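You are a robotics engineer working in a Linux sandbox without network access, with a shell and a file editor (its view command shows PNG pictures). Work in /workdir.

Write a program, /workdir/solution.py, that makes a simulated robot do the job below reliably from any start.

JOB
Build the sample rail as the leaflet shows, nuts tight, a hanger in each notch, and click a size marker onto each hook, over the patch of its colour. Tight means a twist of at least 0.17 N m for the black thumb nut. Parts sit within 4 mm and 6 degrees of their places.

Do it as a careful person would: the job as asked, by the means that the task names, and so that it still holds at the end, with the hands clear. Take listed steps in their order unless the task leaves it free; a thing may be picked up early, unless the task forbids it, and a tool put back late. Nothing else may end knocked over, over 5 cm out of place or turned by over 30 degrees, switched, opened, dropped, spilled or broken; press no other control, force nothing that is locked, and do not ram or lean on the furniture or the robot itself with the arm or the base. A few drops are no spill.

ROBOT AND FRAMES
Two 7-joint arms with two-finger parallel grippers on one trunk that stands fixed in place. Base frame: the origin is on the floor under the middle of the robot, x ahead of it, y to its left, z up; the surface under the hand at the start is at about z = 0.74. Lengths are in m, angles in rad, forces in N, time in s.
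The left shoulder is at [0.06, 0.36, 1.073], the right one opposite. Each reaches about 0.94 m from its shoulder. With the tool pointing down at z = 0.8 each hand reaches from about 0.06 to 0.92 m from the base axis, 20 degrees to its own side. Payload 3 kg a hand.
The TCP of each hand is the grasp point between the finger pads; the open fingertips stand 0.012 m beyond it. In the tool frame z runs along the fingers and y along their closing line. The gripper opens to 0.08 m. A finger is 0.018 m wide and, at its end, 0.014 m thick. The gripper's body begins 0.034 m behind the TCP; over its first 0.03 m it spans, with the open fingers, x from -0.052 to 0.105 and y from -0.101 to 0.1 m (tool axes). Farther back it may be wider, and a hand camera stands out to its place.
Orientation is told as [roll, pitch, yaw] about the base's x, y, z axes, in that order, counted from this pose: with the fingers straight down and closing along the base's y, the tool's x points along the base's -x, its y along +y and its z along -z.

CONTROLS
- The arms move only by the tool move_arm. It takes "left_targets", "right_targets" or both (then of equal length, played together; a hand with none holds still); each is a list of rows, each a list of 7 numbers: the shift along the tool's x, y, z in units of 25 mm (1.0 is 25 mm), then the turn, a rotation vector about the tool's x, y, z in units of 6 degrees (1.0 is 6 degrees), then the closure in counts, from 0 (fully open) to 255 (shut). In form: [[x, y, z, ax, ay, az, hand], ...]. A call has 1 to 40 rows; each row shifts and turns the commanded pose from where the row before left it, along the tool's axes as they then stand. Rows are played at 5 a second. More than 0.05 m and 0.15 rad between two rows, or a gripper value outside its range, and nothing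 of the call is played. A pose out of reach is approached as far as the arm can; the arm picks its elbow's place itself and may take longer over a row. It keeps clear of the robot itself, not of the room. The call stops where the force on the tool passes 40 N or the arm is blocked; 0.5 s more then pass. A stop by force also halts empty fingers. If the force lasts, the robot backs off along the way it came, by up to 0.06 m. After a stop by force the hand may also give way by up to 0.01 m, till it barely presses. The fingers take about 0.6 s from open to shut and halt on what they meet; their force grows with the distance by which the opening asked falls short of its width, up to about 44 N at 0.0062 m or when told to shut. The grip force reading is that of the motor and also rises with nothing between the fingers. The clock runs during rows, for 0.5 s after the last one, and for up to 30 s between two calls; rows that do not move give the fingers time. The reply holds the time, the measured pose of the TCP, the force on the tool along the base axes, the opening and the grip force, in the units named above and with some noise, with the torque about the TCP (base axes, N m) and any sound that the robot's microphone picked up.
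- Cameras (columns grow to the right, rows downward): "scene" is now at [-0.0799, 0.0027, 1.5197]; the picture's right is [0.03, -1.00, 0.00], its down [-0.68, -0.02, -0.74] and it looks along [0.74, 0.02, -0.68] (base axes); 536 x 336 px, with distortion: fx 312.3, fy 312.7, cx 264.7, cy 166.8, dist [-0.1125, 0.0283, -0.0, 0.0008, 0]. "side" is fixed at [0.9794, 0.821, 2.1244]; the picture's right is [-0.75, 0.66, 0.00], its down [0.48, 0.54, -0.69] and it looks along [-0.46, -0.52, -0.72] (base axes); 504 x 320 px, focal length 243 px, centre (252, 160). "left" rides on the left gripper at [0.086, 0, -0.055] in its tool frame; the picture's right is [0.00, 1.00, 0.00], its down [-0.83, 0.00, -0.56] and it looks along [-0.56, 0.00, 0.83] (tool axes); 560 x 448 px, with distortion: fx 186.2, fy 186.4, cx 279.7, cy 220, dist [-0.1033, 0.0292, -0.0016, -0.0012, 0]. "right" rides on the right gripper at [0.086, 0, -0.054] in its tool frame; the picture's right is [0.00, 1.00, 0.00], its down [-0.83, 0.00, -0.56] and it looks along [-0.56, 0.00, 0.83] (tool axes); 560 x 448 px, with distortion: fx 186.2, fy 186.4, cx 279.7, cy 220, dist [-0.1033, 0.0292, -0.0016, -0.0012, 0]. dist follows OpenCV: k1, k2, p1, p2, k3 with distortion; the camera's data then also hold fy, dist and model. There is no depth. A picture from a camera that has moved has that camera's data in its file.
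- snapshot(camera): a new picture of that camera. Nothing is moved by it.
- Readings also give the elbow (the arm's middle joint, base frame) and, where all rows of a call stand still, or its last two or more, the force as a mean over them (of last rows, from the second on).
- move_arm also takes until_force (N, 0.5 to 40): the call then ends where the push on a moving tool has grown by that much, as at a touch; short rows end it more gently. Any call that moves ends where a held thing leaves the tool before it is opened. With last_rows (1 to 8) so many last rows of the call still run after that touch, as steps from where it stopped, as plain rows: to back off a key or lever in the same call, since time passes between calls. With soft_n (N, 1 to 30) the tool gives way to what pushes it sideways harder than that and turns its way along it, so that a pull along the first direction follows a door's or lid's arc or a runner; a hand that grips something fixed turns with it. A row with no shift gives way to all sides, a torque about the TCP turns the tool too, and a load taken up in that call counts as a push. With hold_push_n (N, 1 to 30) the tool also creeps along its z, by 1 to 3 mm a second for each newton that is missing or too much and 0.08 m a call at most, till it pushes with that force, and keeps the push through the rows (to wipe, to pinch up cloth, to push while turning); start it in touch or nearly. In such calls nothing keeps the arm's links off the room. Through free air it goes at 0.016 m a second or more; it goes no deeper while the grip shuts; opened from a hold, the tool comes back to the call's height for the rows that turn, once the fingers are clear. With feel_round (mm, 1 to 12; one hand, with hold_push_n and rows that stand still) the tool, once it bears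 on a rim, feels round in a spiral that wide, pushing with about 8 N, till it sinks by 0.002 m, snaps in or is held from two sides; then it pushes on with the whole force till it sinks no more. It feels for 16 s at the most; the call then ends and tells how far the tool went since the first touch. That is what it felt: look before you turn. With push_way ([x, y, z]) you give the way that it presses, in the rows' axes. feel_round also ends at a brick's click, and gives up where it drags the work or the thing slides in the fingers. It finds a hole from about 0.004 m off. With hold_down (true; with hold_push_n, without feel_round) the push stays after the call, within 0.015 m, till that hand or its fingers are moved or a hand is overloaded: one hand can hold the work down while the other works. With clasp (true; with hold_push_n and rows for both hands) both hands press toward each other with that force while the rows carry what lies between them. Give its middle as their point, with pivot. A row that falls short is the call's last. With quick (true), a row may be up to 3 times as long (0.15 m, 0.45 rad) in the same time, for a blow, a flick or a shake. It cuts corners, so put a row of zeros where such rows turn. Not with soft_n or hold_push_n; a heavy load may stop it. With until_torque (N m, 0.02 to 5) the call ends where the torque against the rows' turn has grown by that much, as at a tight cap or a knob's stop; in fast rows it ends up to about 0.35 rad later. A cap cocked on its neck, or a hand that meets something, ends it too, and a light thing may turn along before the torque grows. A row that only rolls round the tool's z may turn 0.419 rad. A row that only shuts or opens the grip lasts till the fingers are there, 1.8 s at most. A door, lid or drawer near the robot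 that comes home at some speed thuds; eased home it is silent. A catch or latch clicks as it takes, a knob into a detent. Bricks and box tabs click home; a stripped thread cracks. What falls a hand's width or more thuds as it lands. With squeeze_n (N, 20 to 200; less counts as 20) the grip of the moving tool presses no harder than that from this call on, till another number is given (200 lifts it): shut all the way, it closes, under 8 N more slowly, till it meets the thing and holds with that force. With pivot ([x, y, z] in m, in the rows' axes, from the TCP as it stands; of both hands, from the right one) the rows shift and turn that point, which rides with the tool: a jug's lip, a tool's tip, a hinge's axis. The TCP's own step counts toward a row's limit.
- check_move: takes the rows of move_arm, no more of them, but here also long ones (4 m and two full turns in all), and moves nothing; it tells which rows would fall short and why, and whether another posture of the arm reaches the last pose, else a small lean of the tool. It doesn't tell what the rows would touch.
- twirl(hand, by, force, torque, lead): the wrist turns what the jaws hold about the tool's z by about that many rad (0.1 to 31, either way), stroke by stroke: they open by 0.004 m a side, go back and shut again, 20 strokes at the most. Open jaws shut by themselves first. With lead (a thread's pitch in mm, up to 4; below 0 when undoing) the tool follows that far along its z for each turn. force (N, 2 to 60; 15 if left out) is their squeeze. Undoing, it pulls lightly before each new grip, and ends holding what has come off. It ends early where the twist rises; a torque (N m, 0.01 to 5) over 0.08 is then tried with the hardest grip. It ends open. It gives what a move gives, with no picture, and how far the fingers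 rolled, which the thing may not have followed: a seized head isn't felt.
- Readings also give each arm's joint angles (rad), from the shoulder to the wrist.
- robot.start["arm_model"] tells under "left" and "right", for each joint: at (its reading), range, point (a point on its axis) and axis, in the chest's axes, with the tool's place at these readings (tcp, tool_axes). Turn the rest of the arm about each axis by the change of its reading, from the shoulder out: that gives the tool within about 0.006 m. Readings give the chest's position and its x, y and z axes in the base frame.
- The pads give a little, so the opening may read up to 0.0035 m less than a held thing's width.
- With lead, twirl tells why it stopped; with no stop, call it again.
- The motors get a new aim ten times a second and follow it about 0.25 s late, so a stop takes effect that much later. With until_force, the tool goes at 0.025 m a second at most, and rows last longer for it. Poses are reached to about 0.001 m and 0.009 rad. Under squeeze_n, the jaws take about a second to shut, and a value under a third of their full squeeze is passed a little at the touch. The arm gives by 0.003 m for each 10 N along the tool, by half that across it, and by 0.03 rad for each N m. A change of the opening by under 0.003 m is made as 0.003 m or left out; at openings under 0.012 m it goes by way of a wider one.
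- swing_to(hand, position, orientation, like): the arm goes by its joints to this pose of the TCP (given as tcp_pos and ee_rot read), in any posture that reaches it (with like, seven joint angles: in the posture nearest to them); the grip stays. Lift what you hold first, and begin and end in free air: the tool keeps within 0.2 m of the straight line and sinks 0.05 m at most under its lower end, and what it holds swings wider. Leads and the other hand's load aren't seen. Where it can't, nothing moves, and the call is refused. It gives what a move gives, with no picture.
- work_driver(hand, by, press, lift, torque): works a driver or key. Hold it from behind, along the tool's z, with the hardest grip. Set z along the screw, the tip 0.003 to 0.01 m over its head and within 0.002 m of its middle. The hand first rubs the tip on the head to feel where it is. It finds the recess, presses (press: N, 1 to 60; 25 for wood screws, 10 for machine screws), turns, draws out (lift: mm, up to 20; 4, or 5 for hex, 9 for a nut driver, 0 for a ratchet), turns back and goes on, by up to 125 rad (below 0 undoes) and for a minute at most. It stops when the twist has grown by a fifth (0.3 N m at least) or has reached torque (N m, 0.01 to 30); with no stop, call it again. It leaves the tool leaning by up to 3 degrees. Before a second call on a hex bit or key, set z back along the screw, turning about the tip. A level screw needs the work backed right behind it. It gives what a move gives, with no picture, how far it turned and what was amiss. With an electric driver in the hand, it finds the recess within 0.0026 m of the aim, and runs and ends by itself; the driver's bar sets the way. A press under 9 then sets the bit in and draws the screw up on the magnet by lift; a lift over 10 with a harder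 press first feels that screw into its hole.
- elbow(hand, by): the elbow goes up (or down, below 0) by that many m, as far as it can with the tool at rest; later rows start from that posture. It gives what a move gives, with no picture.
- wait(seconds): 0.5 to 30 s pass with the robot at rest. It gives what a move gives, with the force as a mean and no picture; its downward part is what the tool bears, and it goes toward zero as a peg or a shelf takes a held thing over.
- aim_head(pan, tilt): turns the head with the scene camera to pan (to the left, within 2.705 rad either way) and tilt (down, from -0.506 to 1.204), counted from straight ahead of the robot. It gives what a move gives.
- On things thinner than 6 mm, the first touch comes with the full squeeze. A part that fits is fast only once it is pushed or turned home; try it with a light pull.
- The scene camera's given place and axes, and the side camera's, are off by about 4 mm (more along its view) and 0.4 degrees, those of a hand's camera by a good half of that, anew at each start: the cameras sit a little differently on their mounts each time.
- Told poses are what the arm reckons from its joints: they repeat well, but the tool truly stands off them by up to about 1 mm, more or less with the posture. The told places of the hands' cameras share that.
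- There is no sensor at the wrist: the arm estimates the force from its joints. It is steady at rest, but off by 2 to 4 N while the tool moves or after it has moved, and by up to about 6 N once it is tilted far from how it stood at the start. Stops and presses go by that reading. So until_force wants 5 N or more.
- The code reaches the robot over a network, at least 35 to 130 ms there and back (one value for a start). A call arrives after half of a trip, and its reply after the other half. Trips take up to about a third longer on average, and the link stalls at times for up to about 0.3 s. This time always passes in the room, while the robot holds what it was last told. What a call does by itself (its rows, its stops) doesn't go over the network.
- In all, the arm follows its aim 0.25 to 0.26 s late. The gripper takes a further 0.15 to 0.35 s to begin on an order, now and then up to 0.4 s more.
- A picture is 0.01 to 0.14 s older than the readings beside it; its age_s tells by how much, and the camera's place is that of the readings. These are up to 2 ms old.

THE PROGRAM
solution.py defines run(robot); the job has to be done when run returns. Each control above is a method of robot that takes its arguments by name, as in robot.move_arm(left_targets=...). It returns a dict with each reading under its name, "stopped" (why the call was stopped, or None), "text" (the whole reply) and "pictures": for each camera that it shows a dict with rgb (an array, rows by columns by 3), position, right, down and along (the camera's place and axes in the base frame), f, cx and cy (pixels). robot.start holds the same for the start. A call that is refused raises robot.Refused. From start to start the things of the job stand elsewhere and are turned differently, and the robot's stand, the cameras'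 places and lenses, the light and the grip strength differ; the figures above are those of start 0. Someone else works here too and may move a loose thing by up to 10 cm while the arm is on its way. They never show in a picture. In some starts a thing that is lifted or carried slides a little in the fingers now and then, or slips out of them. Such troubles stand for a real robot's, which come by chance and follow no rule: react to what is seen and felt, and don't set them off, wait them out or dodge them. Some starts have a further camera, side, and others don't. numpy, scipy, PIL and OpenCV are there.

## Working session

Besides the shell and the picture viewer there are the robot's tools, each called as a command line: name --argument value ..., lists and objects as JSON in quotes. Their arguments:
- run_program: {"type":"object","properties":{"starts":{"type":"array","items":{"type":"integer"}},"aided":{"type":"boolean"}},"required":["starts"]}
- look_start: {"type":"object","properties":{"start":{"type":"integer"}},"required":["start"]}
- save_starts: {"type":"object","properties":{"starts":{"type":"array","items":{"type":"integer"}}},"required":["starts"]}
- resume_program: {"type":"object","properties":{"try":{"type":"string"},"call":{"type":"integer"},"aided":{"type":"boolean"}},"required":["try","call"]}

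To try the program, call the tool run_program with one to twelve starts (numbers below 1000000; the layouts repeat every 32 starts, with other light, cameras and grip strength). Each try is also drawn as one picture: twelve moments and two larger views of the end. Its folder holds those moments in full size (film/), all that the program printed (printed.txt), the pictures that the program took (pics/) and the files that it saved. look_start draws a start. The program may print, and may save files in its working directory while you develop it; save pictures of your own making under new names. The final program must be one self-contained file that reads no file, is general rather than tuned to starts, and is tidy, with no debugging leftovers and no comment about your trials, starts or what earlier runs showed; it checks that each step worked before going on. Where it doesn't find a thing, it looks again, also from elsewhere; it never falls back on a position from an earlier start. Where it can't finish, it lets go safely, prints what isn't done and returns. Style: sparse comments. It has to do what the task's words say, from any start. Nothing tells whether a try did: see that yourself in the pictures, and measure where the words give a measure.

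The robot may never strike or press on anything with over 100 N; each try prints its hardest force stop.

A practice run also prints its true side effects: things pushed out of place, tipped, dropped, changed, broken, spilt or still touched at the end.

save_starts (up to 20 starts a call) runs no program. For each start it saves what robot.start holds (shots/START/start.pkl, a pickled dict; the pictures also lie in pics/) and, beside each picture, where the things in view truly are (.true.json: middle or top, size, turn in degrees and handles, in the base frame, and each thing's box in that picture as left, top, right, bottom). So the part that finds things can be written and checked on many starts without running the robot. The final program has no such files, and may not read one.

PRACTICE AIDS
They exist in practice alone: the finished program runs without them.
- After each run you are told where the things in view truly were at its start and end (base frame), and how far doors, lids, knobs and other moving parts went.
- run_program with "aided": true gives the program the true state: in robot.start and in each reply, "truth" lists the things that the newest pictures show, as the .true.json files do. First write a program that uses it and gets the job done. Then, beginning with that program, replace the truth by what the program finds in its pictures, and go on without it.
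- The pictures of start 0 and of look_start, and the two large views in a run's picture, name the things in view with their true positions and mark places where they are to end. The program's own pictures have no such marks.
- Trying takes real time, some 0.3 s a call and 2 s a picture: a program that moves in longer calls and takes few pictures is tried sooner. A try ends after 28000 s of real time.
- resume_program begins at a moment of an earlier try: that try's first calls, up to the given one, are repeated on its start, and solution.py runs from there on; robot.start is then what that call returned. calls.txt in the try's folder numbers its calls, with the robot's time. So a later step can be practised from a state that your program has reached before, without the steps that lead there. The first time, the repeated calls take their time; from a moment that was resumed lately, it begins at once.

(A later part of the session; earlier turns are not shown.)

```bash
cd /workdir && sed -e 's/the force on the tool changed[^"]*/F/' runs/015_start7/log.txt | grep -v twirl | awk '/== the rail/,/== the first nut/; /== hanger 1/,/== hanger 5/' | cut -c1-200
```

```text
166#95p23 == the rail cpu18
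175#100p25   refit 2 s0.63  post [646, -120, 842] err[0.3, -1.2, 0.1] y90.6 t0.2 /y2 t0
182#104p27   refit 2 s0.61  post [636, 175, 842] err[0.8, -1.6, -0.5] y92.4 t0.1 /y2 t0
188#108p29   refit 2 s0.69  rail [755, -203, 765] err[-0.2, -1.4, 0.0] y-0.0 t0.0 /y0 t0
188#108p29   choose [0. 1. 0.] tilt0 r[735, -203, 771] lean[0, 0] spin-0 -> r[641, 8, 924] lean[0, 0] spin92 cpu0.1
192#111p30   refine 3 s0.70  rail [755, -203, 765] err[-0.3, -1.2, 0.0] y-0.0 t0.0 /y0 t0
197#114p30   grasp gap8.3 40.0 r[736, -203, 779] lean[0, -1] spin-0
203#117p31   hold gap8.3 d[0.4, 0.2, -1.6][-0.0, 2.4, 0.2] rail [640, 27, 965] err[0.0, -2.2, 3.5] y91.4 t2.9 /y91 t3 | before [0.1, -1.8, 2.7]
210#122p31    ["stopped in row 9 (right hand): F"] [[0.6, 0.4, 0.3]]
210#122p31   lower True [ 0.4 -0.2  3.3] [0.6 0.4 0.3] [ 0.07 -0.11  0.04]
213#125p32   refine 1 s0.76  rail [641, 28, 920] err[0.4, -1.8, 1.6] y92.0 t0.4 /y92 t0
214#126p32 == the first nut cpu20
471#209p52 == hanger 1 cpu25
483#214p54   refit 2 s0.42  rail [640, 30, 918] err[-1.0, 1.5, 0.4] y92.3 t0.3 /y92 t0
483#214p54   choose [0. 1. 0.] tilt0 l[733, 277, 873] lean[1, 0] spin-11 -> l[644, -69, 941] lean[0, 0] spin-178 cpu0.1
488#217p55   refine 1 s0.75  hanger [730, 280, 811] err[-2.2, 0.5, -0.8] y-11.2 t0.1 /y-11 t0
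492#220p55   grasp gap6.3 40.0 l[730, 279, 873] lean[0, 0] spin-11
500#223p56   hold gap5.6 d[-0.1, -0.0, 1.6][0.1, -0.3, -0.1] hanger [781, 136, 893] err[1.4, -0.2, 2.1] y-177.2 t0.2 /y-177 t0 | before [1.8, -0.2, 3.7]
505#225p57   hold gap5.6 d[0.1, -0.1, -0.2][-0.0, -0.1, -0.0] hanger [690, -68, 895] err[0.7, -0.1, 2.8] y-177.7 t0.2 /y-178 t0 | before [0.6, -0.1, 2.6]
505#225p57   refine 1 s0.55  rail [641, 29, 919] err[-0.3, 0.4, 0.6] y92.5 t0.2 /y92 t0
514#233p58   refine 1 s0.58  hanger [646, -71, 872] err[1.0, -0.2, -1.0] y-177.4 t0.3 /y-177 t0
515#234p58 == hanger 2 cpu26
515#234p58   choose [0. 1. 0.] tilt0 l[737, 314, 874] lean[0, 0] spin-11 -> l[643, -31, 941] lean[0, 0] spin-177 cpu0.1
522#237p59   refine 1 s0.73  hanger [737, 315, 812] err[-2.3, -0.1, 0.2] y-11.2 t0.2 /y-11 t0
526#240p59   grasp gap6.3 40.2 l[736, 315, 874] lean[0, 0] spin-11
534#243p60   hold gap6.3 d[-0.3, 0.0, -2.3][0.0, -0.3, 0.0] hanger [781, 136, 896] err[1.0, 0.1, 1.5] y-176.9 t0.3 /y-177 t0 | before [1.6, 0.2, -0.8]
538#245p61   hold gap6.3 d[0.5, -0.1, -0.8][-0.0, -0.3, -0.0] hanger [689, -29, 894] err[1.2, 0.2, 2.5] y-177.1 t0.3 /y-177 t0 | before [1.0, 0.1, 1.8]
538#245p61   refine 1 s0.52  rail [641, 29, 919] err[0.2, 0.3, 0.5] y92.4 t0.6 /y92 t0
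546#251p62   refine 1 s0.64  hanger [644, -32, 872] err[2.2, -1.9, -0.9] y-177.6 t0.5 /y-178 t2
547#252p62 == hanger 3 cpu27
547#252p62   choose [0. 1. 0.] tilt0 l[744, 350, 873] lean[0, 0] spin-11 -> l[642, 9, 941] lean[0, 1] spin-178 cpu0.1
553#255p63   refine 1 s0.72  hanger [744, 350, 812] err[-2.3, -0.1, -0.1] y-11.3 t0.3 /y-11 t0
558#258p63   grasp gap6.3 40.1 l[745, 350, 872] lean[0, 0] spin-12
564#260p63    ['heard: thud, thud', 'stopped in row 20 (left hand): the held thing left the tool; the commanded pose is now the measured one'] [[0.3, -1.4, -0.3]]
564#260p63 !! the left arm was stopped: stopped in row 20 (left hand): the held thing left the tool; the commanded pose is now the measured one
586#274p68 survey 0.549 foot[642, 28, 760] leaf[1048, 31, 870] boar[755, -283, 748] rack[747, 367, 744] hang[758, 420, 811] hang[750, 379, 812] hang[765, 455, 811] yell[781, -356, 761] oran[578, -377,
612#287p74 survey 0.549 foot[642, 28, 760] leaf[1048, 31, 870] boar[755, -283, 748] rack[747, 367, 744] hang[751, 385, 811] hang[758, 420, 811] hang[765, 455, 811] yell[779, -355, 767] oran[578, -378,
612#287p74   choose [0. 1. 0.] tilt0 l[751, 385, 873] lean[0, 0] spin-11 -> l[642, 9, 941] lean[0, 1] spin-178 cpu0.1
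630#290p75   refine 1 s0.72  hanger [751, 385, 811] err[-1.3, 0.5, -0.6] y-11.3 t0.3 /y-11 t0
634#293p75   grasp gap6.3 40.0 l[750, 386, 873] lean[0, 0] spin-11
642#296p76   hold gap6.3 d[-0.3, 0.0, -2.5][0.1, -0.3, -0.1] hanger [781, 136, 895] err[1.2, 0.0, 2.0] y-177.2 t0.7 /y-177 t0 | before [1.7, -0.0, -0.5]
645#298p77   hold gap6.3 d[0.7, 0.1, -0.8][0.0, -0.3, -0.0] hanger [687, 11, 894] err[1.0, -0.6, 2.4] y-177.6 t1.0 /y-178 t0 | before [0.6, -0.6, 1.6]
645#298p77   refine 1 s0.49  rail [641, 28, 919] err[0.8, -0.3, 0.7] y92.4 t1.1 /y92 t0
654#305p78   refine 1 s0.69  hanger [642, 9, 873] err[1.5, -0.2, -0.1] y-177.2 t0.9 /y-178 t0
656#306p78 == hanger 4 cpu52
656#306p78   choose [0. 1. 0.] tilt0 l[757, 420, 873] lean[1, 0] spin-11 -> l[640, 48, 941] lean[0, 1] spin-178 cpu0.1
662#309p79   refine 1 s0.73  hanger [758, 421, 811] err[-1.3, -0.4, -0.9] y-11.1 t0.2 /y-11 t0
666#312p79   grasp gap6.3 40.0 l[758, 421, 871] lean[0, 0] spin-11
673#315p80   hold gap6.3 d[0.3, 0.1, -1.0][-0.1, -0.3, 0.0] hanger [780, 134, 891] err[2.1, -0.3, -0.9] y-177.5 t1.5 /y-177 t1 | before [2.0, -0.2, -1.9]
676#317p81   hold gap6.3 d[0.2, 0.1, -3.0][0.0, -0.4, 0.0] hanger [683, 50, 895] err[1.0, -0.5, 2.3] y-177.6 t1.7 /y-177 t1 | before [1.1, -0.4, -0.7]
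676#317p81   refine 1 s0.44  rail [640, 29, 918] err[-0.2, -0.6, 0.4] y92.5 t1.5 /y92 t0
684#322p81    ["stopped in row 13 (left hand): F"] [[1.2, 0.2, -0.5]]
688#323p81 !! the hanger does not go into its notch
693#325p82   hold gap6.3 d[0.3, -0.1, -0.2][0.1, -0.0, -0.1] hanger [758, 420, 840] err[-1.9, 0.4, 2.3] y-11.2 t0.3 /y-11 t1 | before [-1.6, 0.5, 2.1]
696#327p82    ["stopped in row 5 (left hand): F"] [[0.2, -0.8, -0.5]]
722#344p87 survey 0.549 foot[642, 28, 760] leaf[1048, 31, 870] boar[755, -283, 748] rack[632, -690, 744] yell[782, -357, 760] oran[578, -378, 754] red[835, -357, 761] purp[832, -410, 752] blue[857, -3
748#357p93 survey 0.549 foot[642, 28, 760] leaf[1048, 31, 870] boar[755, -283, 748] rack[747, 367, 744] hang[758, 420, 811] hang[765, 455, 812] yell[778, -356, 767] oran[578, -378, 754] red[833, -357,
748#357p93   choose [0. 1. 0.] tilt0 l[758, 419, 873] lean[0, 0] spin-11 -> l[639, 49, 941] lean[0, 2] spin-178 cpu0.1
767#360p94   refine 1 s0.73  hanger [758, 421, 811] err[-1.7, 0.5, -0.5] y-11.2 t0.1 /y-11 t0
772#363p94   grasp gap6.3 40.1 l[759, 421, 873] lean[0, 1] spin-11
778#366p95   hold gap6.3 d[0.4, 0.0, -0.2][0.1, -0.2, -0.1] hanger [781, 136, 890] err[2.2, -0.4, -0.9] y-177.2 t2.2 /y-177 t2 | before [2.0, -0.5, -1.1]
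781#368p96   hold gap6.3 d[0.0, 0.1, -3.4][0.1, -0.4, -0.0] hanger [684, 51, 897] err[1.4, 0.0, 2.9] y-177.5 t2.6 /y-178 t2 | before [1.6, 0.1, -0.5]
781#368p96   refine 1 s0.45  rail [640, 30, 918] err[-0.0, -0.1, 0.4] y92.5 t1.9 /y92 t0
791#376p97   refine 1 s0.62  hanger [640, 50, 872] err[1.9, 1.2, -0.6] y-177.4 t0.7 /y-177 t2
793#377p97 == hanger 5 cpu78
```

View /workdir/runs/015_start7/film.png

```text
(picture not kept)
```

```bash
cd /workdir && wc -l src/*.py dev/*.py && ls runs | tail -20
```

```text
  223 src/10_geometry.py
  135 src/20_views.py
  176 src/25_finding.py
  166 src/30_arms.py
  230 src/40_scene.py
  257 src/50_handling.py
   94 src/60_foot.py
  337 src/70_job.py
    6 dev/build.py
   38 dev/dv.py
   83 dev/helpers.py
   31 dev/lib0.py
   47 dev/lib1.py
   17 dev/mont.py
   15 dev/sd.py
   21 dev/sv.py
 1876 total
013_start13
013_start14
013_start3
013_start4
013_start6
013_start7
013_start8
013_start9
014_start0
014_start10
014_start11
014_start20
014_start25
014_start26
014_start3
014_start4
014_start5
014_start7
015_start11
015_start7
```

```bash
cd /workdir && cat src/10_geometry.py src/20_views.py
```

```text
"""Builds the sample rail: foot, posts, notched rail, thumb nuts, hangers and size markers."""
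import itertools

import cv2
import numpy as np
from scipy import fft, ndimage
from scipy.optimize import linear_sum_assignment
from scipy.spatial import ConvexHull
from scipy.spatial.transform import Rotation

MM = 0.001
DEG = np.pi / 180
X, Y, Z = np.eye(3)
TOOL_DOWN = np.diag([-1.0, 1.0, -1.0])
TABLE = 0.74


class Trouble(Exception):
    """A step did not work."""


# ---------------------------------------------------------------- poses (4 x 4 matrices)

def rot(vector):
    return cv2.Rodrigues(np.asarray(vector, float))[0]


def rotvec(matrix):
    return Rotation.from_matrix(matrix[:3, :3]).as_rotvec()


def frame(place=(0, 0, 0), axes=np.eye(3)):
    pose = np.eye(4)
    pose[:3, :3], pose[:3, 3] = axes, place
    return pose


def shift(x=0.0, y=0.0, z=0.0):
    return frame((x, y, z))


def turn(axis, angle):
    return frame(axes=rot(np.asarray(axis) * angle))


def flat(x, y, z, yaw):
    return frame((x, y, z), rot(Z * yaw))


def inv(pose):
    return frame(-pose[:3, :3].T @ pose[:3, 3], pose[:3, :3].T)


def apply(pose, points):
    return np.asarray(points) @ pose[:3, :3].T + pose[:3, 3]


def unit(vectors):
    vectors = np.asarray(vectors, float)
    return vectors / np.maximum(np.linalg.norm(vectors, axis=-1, keepdims=True), 1e-12)


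def wrap(angle, period=2 * np.pi):
    return (angle + period / 2) % period - period / 2


def heading(vector):
    return np.arctan2(vector[1], vector[0])


def angle_between(a, b):
    return np.arccos(np.clip(unit(a) @ unit(b), -1, 1))


def aligning(a, b):
    """The least rotation that takes direction a to b."""
    return rot(unit(np.cross(a, b)) * angle_between(a, b))


def distance(a, b):
    return np.linalg.norm(a[:3, 3] - b[:3, 3])


def tool_pose(place, yaw=0.0, pitch=0.0):
    return frame(place, rot(Z * yaw) @ rot(Y * pitch) @ TOOL_DOWN)


# ---------------------------------------------------------------- shapes of the parts (given in mm)

def box(xs, ys, zs):
    return np.array(list(itertools.product(xs, ys, zs)), float)


def ring(radius, z, x=0.0, sides=12):
    a = np.linspace(0, 2 * np.pi, sides + 1)
    return np.c_[x + radius * np.cos(a), radius * np.sin(a), np.full(sides + 1, z)]


def drum(radius, bottom, top, x=0.0):
    return np.r_[ring(radius, bottom, x), ring(radius, top, x)]


def slab(outline, thickness):
    return np.array([(x, y, z) for x, z in outline for y in (-thickness / 2, thickness / 2)], float)


def square(x, y, z, half_x, half_y):
    return [(x + i * half_x, y + j * half_y, z) for i, j in ((-1, -1), (1, -1), (1, 1), (-1, 1), (-1, -1))]


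class Shape:
    """A union of convex solids and of lines drawn on them, with sample points along all edges."""

    def __init__(self, solids, lines=(), step=2.0):
        hulls = [ConvexHull(np.asarray(s, float) * MM) for s in solids]
        self.planes = [np.unique(h.equations.round(7), axis=0) for h in hulls]
        self.corners = np.concatenate([h.points[h.vertices] for h in hulls] or [np.zeros((1, 3))])
        self.middle, self.half = (self.corners.min(0) + self.corners.max(0)) / 2, np.ptp(self.corners, axis=0) / 2
        self.radius = np.linalg.norm(self.half)
        self.step = step * MM
        rows = []
        for k, hull in enumerate(hulls):
            for i, neighbours in enumerate(hull.neighbors):
                for j in neighbours[neighbours > i]:
                    normals = hull.equations[[i, j], :3]
                    if normals[0] @ normals[1] < 0.99:
                        ends = hull.points[np.intersect1d(hull.simplices[i], hull.simplices[j])]
                        edge = self._samples(*ends, normals)
                        for other in self.planes[:k] + self.planes[k + 1:]:
                            edge = edge[(edge[:, :3] @ other[:, :3].T + other[:, 3]).max(1) > 0.05 * MM]
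                        rows.append(edge)
        for line in lines:
            line = np.asarray(line, float) * MM
            rows += [self._samples(a, b, np.zeros((2, 3))) for a, b in zip(line, line[1:])]
        rows = np.concatenate(rows)
        self.points, self.tangents, self.normals = rows[:, :3], rows[:, 3:6], rows[:, 6:].reshape(-1, 2, 3)
        self.sharp = (self.normals[:, 0] * self.normals[:, 1]).sum(1) < 0.6

    def _samples(self, a, b, normals):
        n = max(1, round(np.linalg.norm(b - a) / self.step))
        points = a + np.outer((np.arange(n) + 0.5) / n, b - a)
        return np.c_[points, np.tile(np.r_[(b - a) / n, normals.ravel()], (n, 1))]

    def gap(self, points):
        """A lower bound of each point's distance from the shape, below 0 inside."""
        return np.min([(points @ p[:, :3].T + p[:, 3]).max(-1) for p in self.planes], axis=0)

    def least_gap(self, points, enough):
        near = (np.abs(points - self.middle) < self.half + enough).all(1)
        return self.gap(points[near]).min(initial=enough) if near.any() else enough

    def hides(self, points, eye, margin):
        """Which of the points the shape, grown by margin, hides from the eye."""
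        hidden = np.zeros(len(points), bool)
        if np.linalg.norm(np.cross(unit(points - eye), self.middle - eye), axis=1).min(initial=9) > self.radius + margin:
            return hidden
        for p in self.planes:
            near = points @ p[:, :3].T + p[:, 3] - margin
            rate = (eye - points) @ p[:, :3].T + 1e-12
            enter = np.where(rate < 0, -near / rate, 0).max(1)
            leave = np.where(rate > 0, -near / rate, 1).min(1)
            hidden |= enter < leave
        return hidden


SOCKET_X, SOCKET_TOP, PLATE_TOP = 148 * MM, 39 * MM, 10 * MM
POST_LENGTH, STUD_LENGTH, EYE_HEIGHT, NOTCH_FLOOR = 160 * MM, 26 * MM, 14 * MM, 14 * MM
NUT_HEIGHT, BOARD_TOP, RIB_TOP = 12 * MM, 8 * MM, 16 * MM
HANGER_DROP, HANGER_PITCH = 116 * MM, 36 * MM
NOTCHES = (np.arange(6) - 2.5) * 40 * MM
PATCHES = np.array([(x, -46 * MM, PLATE_TOP) for x in NOTCHES])

FOOT = Shape([box((-172, 172), (-60, 60), (0, 10))]
             + [box((x - 13.5, x + 13.5), (-13.5, 13.5), (10, 39)) for x in (-148, 148)],
             [square(x / MM, -46, 10, 9.5, 8.5) for x in NOTCHES], step=3)
POST = Shape([box((-9, 9), (-9, 9), (0, 160)), drum(2.5, 160, 186)])
RAIL = Shape([box((-137, 137), (-4.2, 4.2), (0, 14))]
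             + [box((x - 11, x + 11), (-9, 9), (0, 14)) for x in (-148, 148)]
             + [slab([(x - 15, 14), (x + 15, 14), (x + 10, 18), (x - 10, 18)], 8) for x in range(-120, 121, 40)],
             [ring(4.2, z, x) for x in (-148, 148) for z in (0, 14)])
NUT = Shape([drum(12.2, -6, 6)], [ring(3, z) for z in (-6, 6)])
MARKER = Shape([box((-14, 14), (-8, 8), (-10, 10))], step=1.5)
HANGER = Shape([slab(outline, 7) for outline in (
    [(-116, -116), (116, -116), (117, -109), (-117, -109)],
    [(-19, -61), (19, -61), (19, -49.5), (-19, -49.5)],
    [(-10, -49.5), (4, -49.5), (-8, -26), (-17, -26)],
    [(-17, -26), (-8, -26), (-5.5, 0), (-13.5, 0)],
    [(-13.5, 0), (13.5, 0), (12, 6), (-12, 6)],
    [(5.5, 0), (13.5, 0), (14, -12), (8, -14)],
    *([(s * 19, -61), (s * 19, -49.5), (s * 117, -85), (s * 112, -95)] for s in (-1, 1)),
    *([(s * 117, -85), (s * 120, -94), (s * 117, -109), (s * 112, -109), (s * 112, -95)] for s in (-1, 1)))]
    + [slab([(-8, 6), (8, 6), (6, 13), (-6, 13)], 3)])
BOARD = Shape([box((-165, 165), (-105, 105), (0, 8))]
              + [box((x - 4, x + 4), (y, 95), (8, 16)) for x, y in ((-100, -42), (0, -42), (100, 61))], step=4)
RACK = Shape([box((-125, 125), (-111, 111), (0, 8))], step=6)
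LEAFLET = Shape([box((0, 3), (-211, 211), (0, 300))], step=8)
CLUTTER = Shape([box((-20, 200), (215, 700), (0, 100))], step=10)
EDGE = Shape([], [[(0, -400, 0), (0, 400, 0)]], step=6)
PADS = Shape([], [[(9.9, s * 43, 7.8), (9.9, s * 49, 7.8), (9.9, s * 49, -5.7), (-8.1, s * 49, -5.7), (-8.1, s * 41, -5.7)]
                  for s in (-1, 1)], step=1)
FINGER = Shape([box((-10, 10), (0, 13.5), (-7, 11.5)),
                np.r_[box((-10, 10), (8, 14), (-7,)), box((-11, 11), (10, 27), (-25, -34))]])
PALM = Shape([box((-23, 23), (-102, 102), (-120, -34)), box((-52, -23), (-17, 17), (-85, -44)),
              drum(45, -260, -120)], step=5)
CAMERA = Shape([slab([(89, -48), (108, -70), (92, -86), (72, -62)], 28),
                slab([(80, -64), (80, -80), (23, -104), (23, -90)], 14)], step=4)
WRIST = Shape([drum(70, -70, 70)], step=15)


def gripper(pose, gap):
    """The gripper's pieces with their poses; the camera comes last."""
    return [(FINGER, pose @ shift(y=gap / 2)), (FINGER, pose @ turn(Z, np.pi) @ shift(y=gap / 2)),
            (PALM, pose), (CAMERA, pose)]


def resting(shape, attitude, level):
    """The shape's pose with its middle over the origin and its underside `level` above the table."""
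    pose = attitude @ frame(-shape.middle)
    return shift(z=TABLE + level - apply(pose, shape.corners)[:, 2].min()) @ pose


def turned_about(point, rotation, pose):
    return frame(point, rotation) @ frame(-point) @ pose


# ---------------------------------------------------------------- pictures

COLOURS = ('yellow', 'orange', 'red', 'purple', 'blue', 'green')
# log(red / green) and log(blue / green)
TINTS = dict(yellow=(0.18, -0.95), orange=(0.5, -0.62), red=(1.0, -0.1), purple=(0.32, 0.55), blue=(-0.47, 0.47),
             green=(-0.63, -0.5), wood=(0.19, -0.32), grey=(0.0, 0.0))


class View:
    """A picture with its camera. `blocks` lists (shape, pose) of what rides in front of the lens."""

    def __init__(self, picture, mount=np.eye(4), blocks=()):
        u, _, v = np.linalg.svd(np.array([picture['right'], picture['down'], picture['along']], float).T)
        self.told = frame(picture['position'], u @ v)
        self.pose = self.told @ mount
        self.focal = np.array([picture['f'], picture.get('fy', picture['f'])], float)
        self.centre = np.array([picture['cx'], picture['cy']]) - 0.5
        self.lens = np.array(picture.get('dist', np.zeros(5)), float)
        self.rgb = np.asarray(picture['rgb'], np.float32)
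        self.size = np.array(self.rgb.shape[1::-1])
        self.blocks = list(blocks)
        smooth, level = (cv2.GaussianBlur(self.rgb, (0, 0), blur) for blur in (0.6, 4))
        self.slopes = [cv2.Scharr(smooth, cv2.CV_32F, *d) / (32 * (level + 20)) for d in ((1, 0), (0, 1))]
        self.grain = max(3 * np.median(np.linalg.norm(self.slopes[0], axis=2)), 0.02)
        tint = np.log((smooth[..., ::2] + 8) / (smooth[..., 1:2] + 8))
        tint -= np.median(tint[np.linalg.norm(tint, axis=2) < 0.2], axis=0)
        self.tints = np.linalg.norm(tint[:, :, None] - np.float32(list(TINTS.values())), axis=3).argmin(2)

    @property
    def eye(self):
        return self.pose[:3, 3]

    def pixels(self, points, pose=None):
        q = apply(inv(self.pose if pose is None else pose), points)
        x, y = np.moveaxis(np.clip(q[..., :2] / np.maximum(q[..., 2:], 1e-4), -3, 3), -1, 0)
        k1, k2, p1, p2, k3 = self.lens
        r = x * x + y * y
        radial = 1 + r * (k1 + r * (k2 + r * k3))
        return np.stack([x * radial + 2 * p1 * x * y + p2 * (r + 2 * x * x),
                         y * radial + p1 * (r + 2 * y * y) + 2 * p2 * x * y], -1) * self.focal + self.centre

    def sees(self, points, others=()):
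        uv = self.pixels(points)
        seen = (uv > 3).all(1) & (uv < self.size - 4).all(1) & (apply(inv(self.pose), points)[:, 2] > 0.01)
        for shape, pose in [*self.blocks, *others]:
            back = inv(pose)
            seen[seen] = ~shape.hides(apply(back, points[seen]), apply(back, self.eye), 0.7 * MM)
        return seen

    def read(self, image, uv):
        uv = uv.astype(np.float32)
        return cv2.remap(image, uv[..., 0], uv[..., 1], cv2.INTER_LINEAR, borderMode=cv2.BORDER_REPLICATE)

    def colours(self, points):
        return self.read(self.rgb, self.pixels(points))

    def mask(self, tint):
        return np.float32(self.tints == list(TINTS).index(tint))

    def edges(self, uv, normals, reach):
        """Offsets and strengths (0 to 1) of the clearest edges along each normal."""
        offsets = np.arange(-reach - 1, reach + 1.1, 0.5)
        line = uv[:, None] + offsets[None, :, None] * normals[:, None]
        gx, gy = (self.read(s, line) for s in self.slopes)
        nx, ny = normals[:, 0, None, None], normals[:, 1, None, None]
        rise = np.linalg.norm(gx * nx + gy * ny, axis=2)
        clear = np.maximum(rise - np.linalg.norm(gy * nx - gx * ny, axis=2), 0)[:, 2:-2]
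        before, here, after = rise[:, :-4], rise[:, 2:-2], rise[:, 4:]
        peak = (here >= rise[:, 1:-3]) & (here > rise[:, 3:-1]) & (here > (before + after) / 2)
        exact = offsets[2:-2] + np.clip((after - before) / (2 * (2 * here - before - after) + 1e-9), -0.6, 0.6)
        strength = peak * clear ** 2 / (clear ** 2 + 2 * self.grain ** 2)
        best = np.argsort(-strength, axis=1)[:, :8]
        return np.take_along_axis(exact, best, 1), np.take_along_axis(strength, best, 1)


def outline(shape, pose, view, others=()):
    """The shape's edge points in a view, their normals in the picture, their weights, and which are not hidden."""
    eye = apply(inv(pose), view.eye)
    facing = (shape.normals * unit(eye - shape.points)[:, None]).sum(2) >= 0
    keep = (facing[:, 0] != facing[:, 1]) | (facing.all(1) & shape.sharp)
    keep[keep] = ~shape.hides(shape.points[keep], eye, -0.05 * MM)
    keep[keep] = view.sees(apply(pose, shape.points[keep]))
    points, along = shape.points[keep], shape.tangents[keep]
    step = view.pixels(apply(pose, points + along / 2)) - view.pixels(apply(pose, points - along / 2))
    weights = np.minimum(np.linalg.norm(step, axis=1) / 3, 1.5)
    return points, unit(step) @ [[0, 1], [-1, 0]], weights, view.sees(apply(pose, points), others)


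def fit(shape, start, views, shifts, turns, axes=None, others=(), tries=120):
    """The pose near `start` whose edges match the views best, and the share of its edges that match.

    shifts (mm) and turns (degrees) tell how far off `start` may be, along and about `axes`
    (by default the base axes, at the shape's middle).
    """
    axes = frame(apply(start, shape.middle)) if axes is None else axes
    spread = np.r_[np.broadcast_to(shifts, 3) * MM, np.broadcast_to(turns, 3) * DEG]
    random = np.random.default_rng(0)
    state, score = np.zeros(6), 0.0

    def posed(d):
        return axes @ frame(d[:3] * spread[:3], rot(d[3:] * spread[3:])) @ inv(axes) @ start

    for scatter, count in ((1.0, tries), (0.25, tries // 4), (0.0, 1), (0.0, 1)):
        poses = [posed(state + 0.01 * d) for d in np.r_[np.zeros((1, 6)), np.eye(6)]]
        found, total = [], 5
        for view in views:
            points, normals, weights, free = outline(shape, poses[0], view, others)
            total += weights @ np.where(free, 1, 0.3)
            stride = 1 + free.sum() // 400 if scatter else 1
            points, normals, weights = points[free][::stride], normals[free][::stride], weights[free][::stride] * stride
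            if len(points):
                uv = np.array([view.pixels(apply(p, points)) for p in poses])
                rates = ((uv[1:] - uv[0]) * normals).sum(2).T / 0.01
                reach = int(np.clip(2.5 * scatter * np.percentile(np.linalg.norm(rates, axis=1), 90), 4, 50))
                found.append((rates, weights, *view.edges(uv[0], normals, reach)))
        if not found:
            return start, 0.0
        rates, weights, offsets, strengths = (np.concatenate(a).astype(np.float32) for a in zip(*found))
        steps = random.uniform(-1.7, 1.7, (count, 6)) * scatter * (spread > 0)
        steps[0] = 0
        widest = np.clip(0.3 * scatter * np.median(np.linalg.norm(rates, axis=1)), 1.0, 5.0)
        outer = (rates[:, :, None] * rates[:, None, :]).reshape(-1, 36)
        for blur in np.geomspace(widest, 0.7, 9):
            miss = offsets - (steps.astype(np.float32) @ rates.T)[:, :, None]
            match = strengths * np.exp(miss * miss * np.float32(-0.5 / blur ** 2))
            share = match * (weights / (match.sum(2) + 0.15))[:, :, None] * np.float32(0.25 / blur ** 2)
            normal = (share.sum(2) @ outer).reshape(-1, 6, 6) + np.eye(6)
            steps = np.linalg.solve(normal, ((share * offsets).sum(2) @ rates - state)[:, :, None])[:, :, 0]
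        miss = offsets - (steps @ rates.T)[:, :, None]
        scores = (strengths * np.exp(-0.5 * miss ** 2)).max(2) @ weights / total
        best = np.argmax(scores - 0.005 * ((state + steps) ** 2).sum(1))
        state, score = state + steps[best], scores[best]
    return posed(state), score
```

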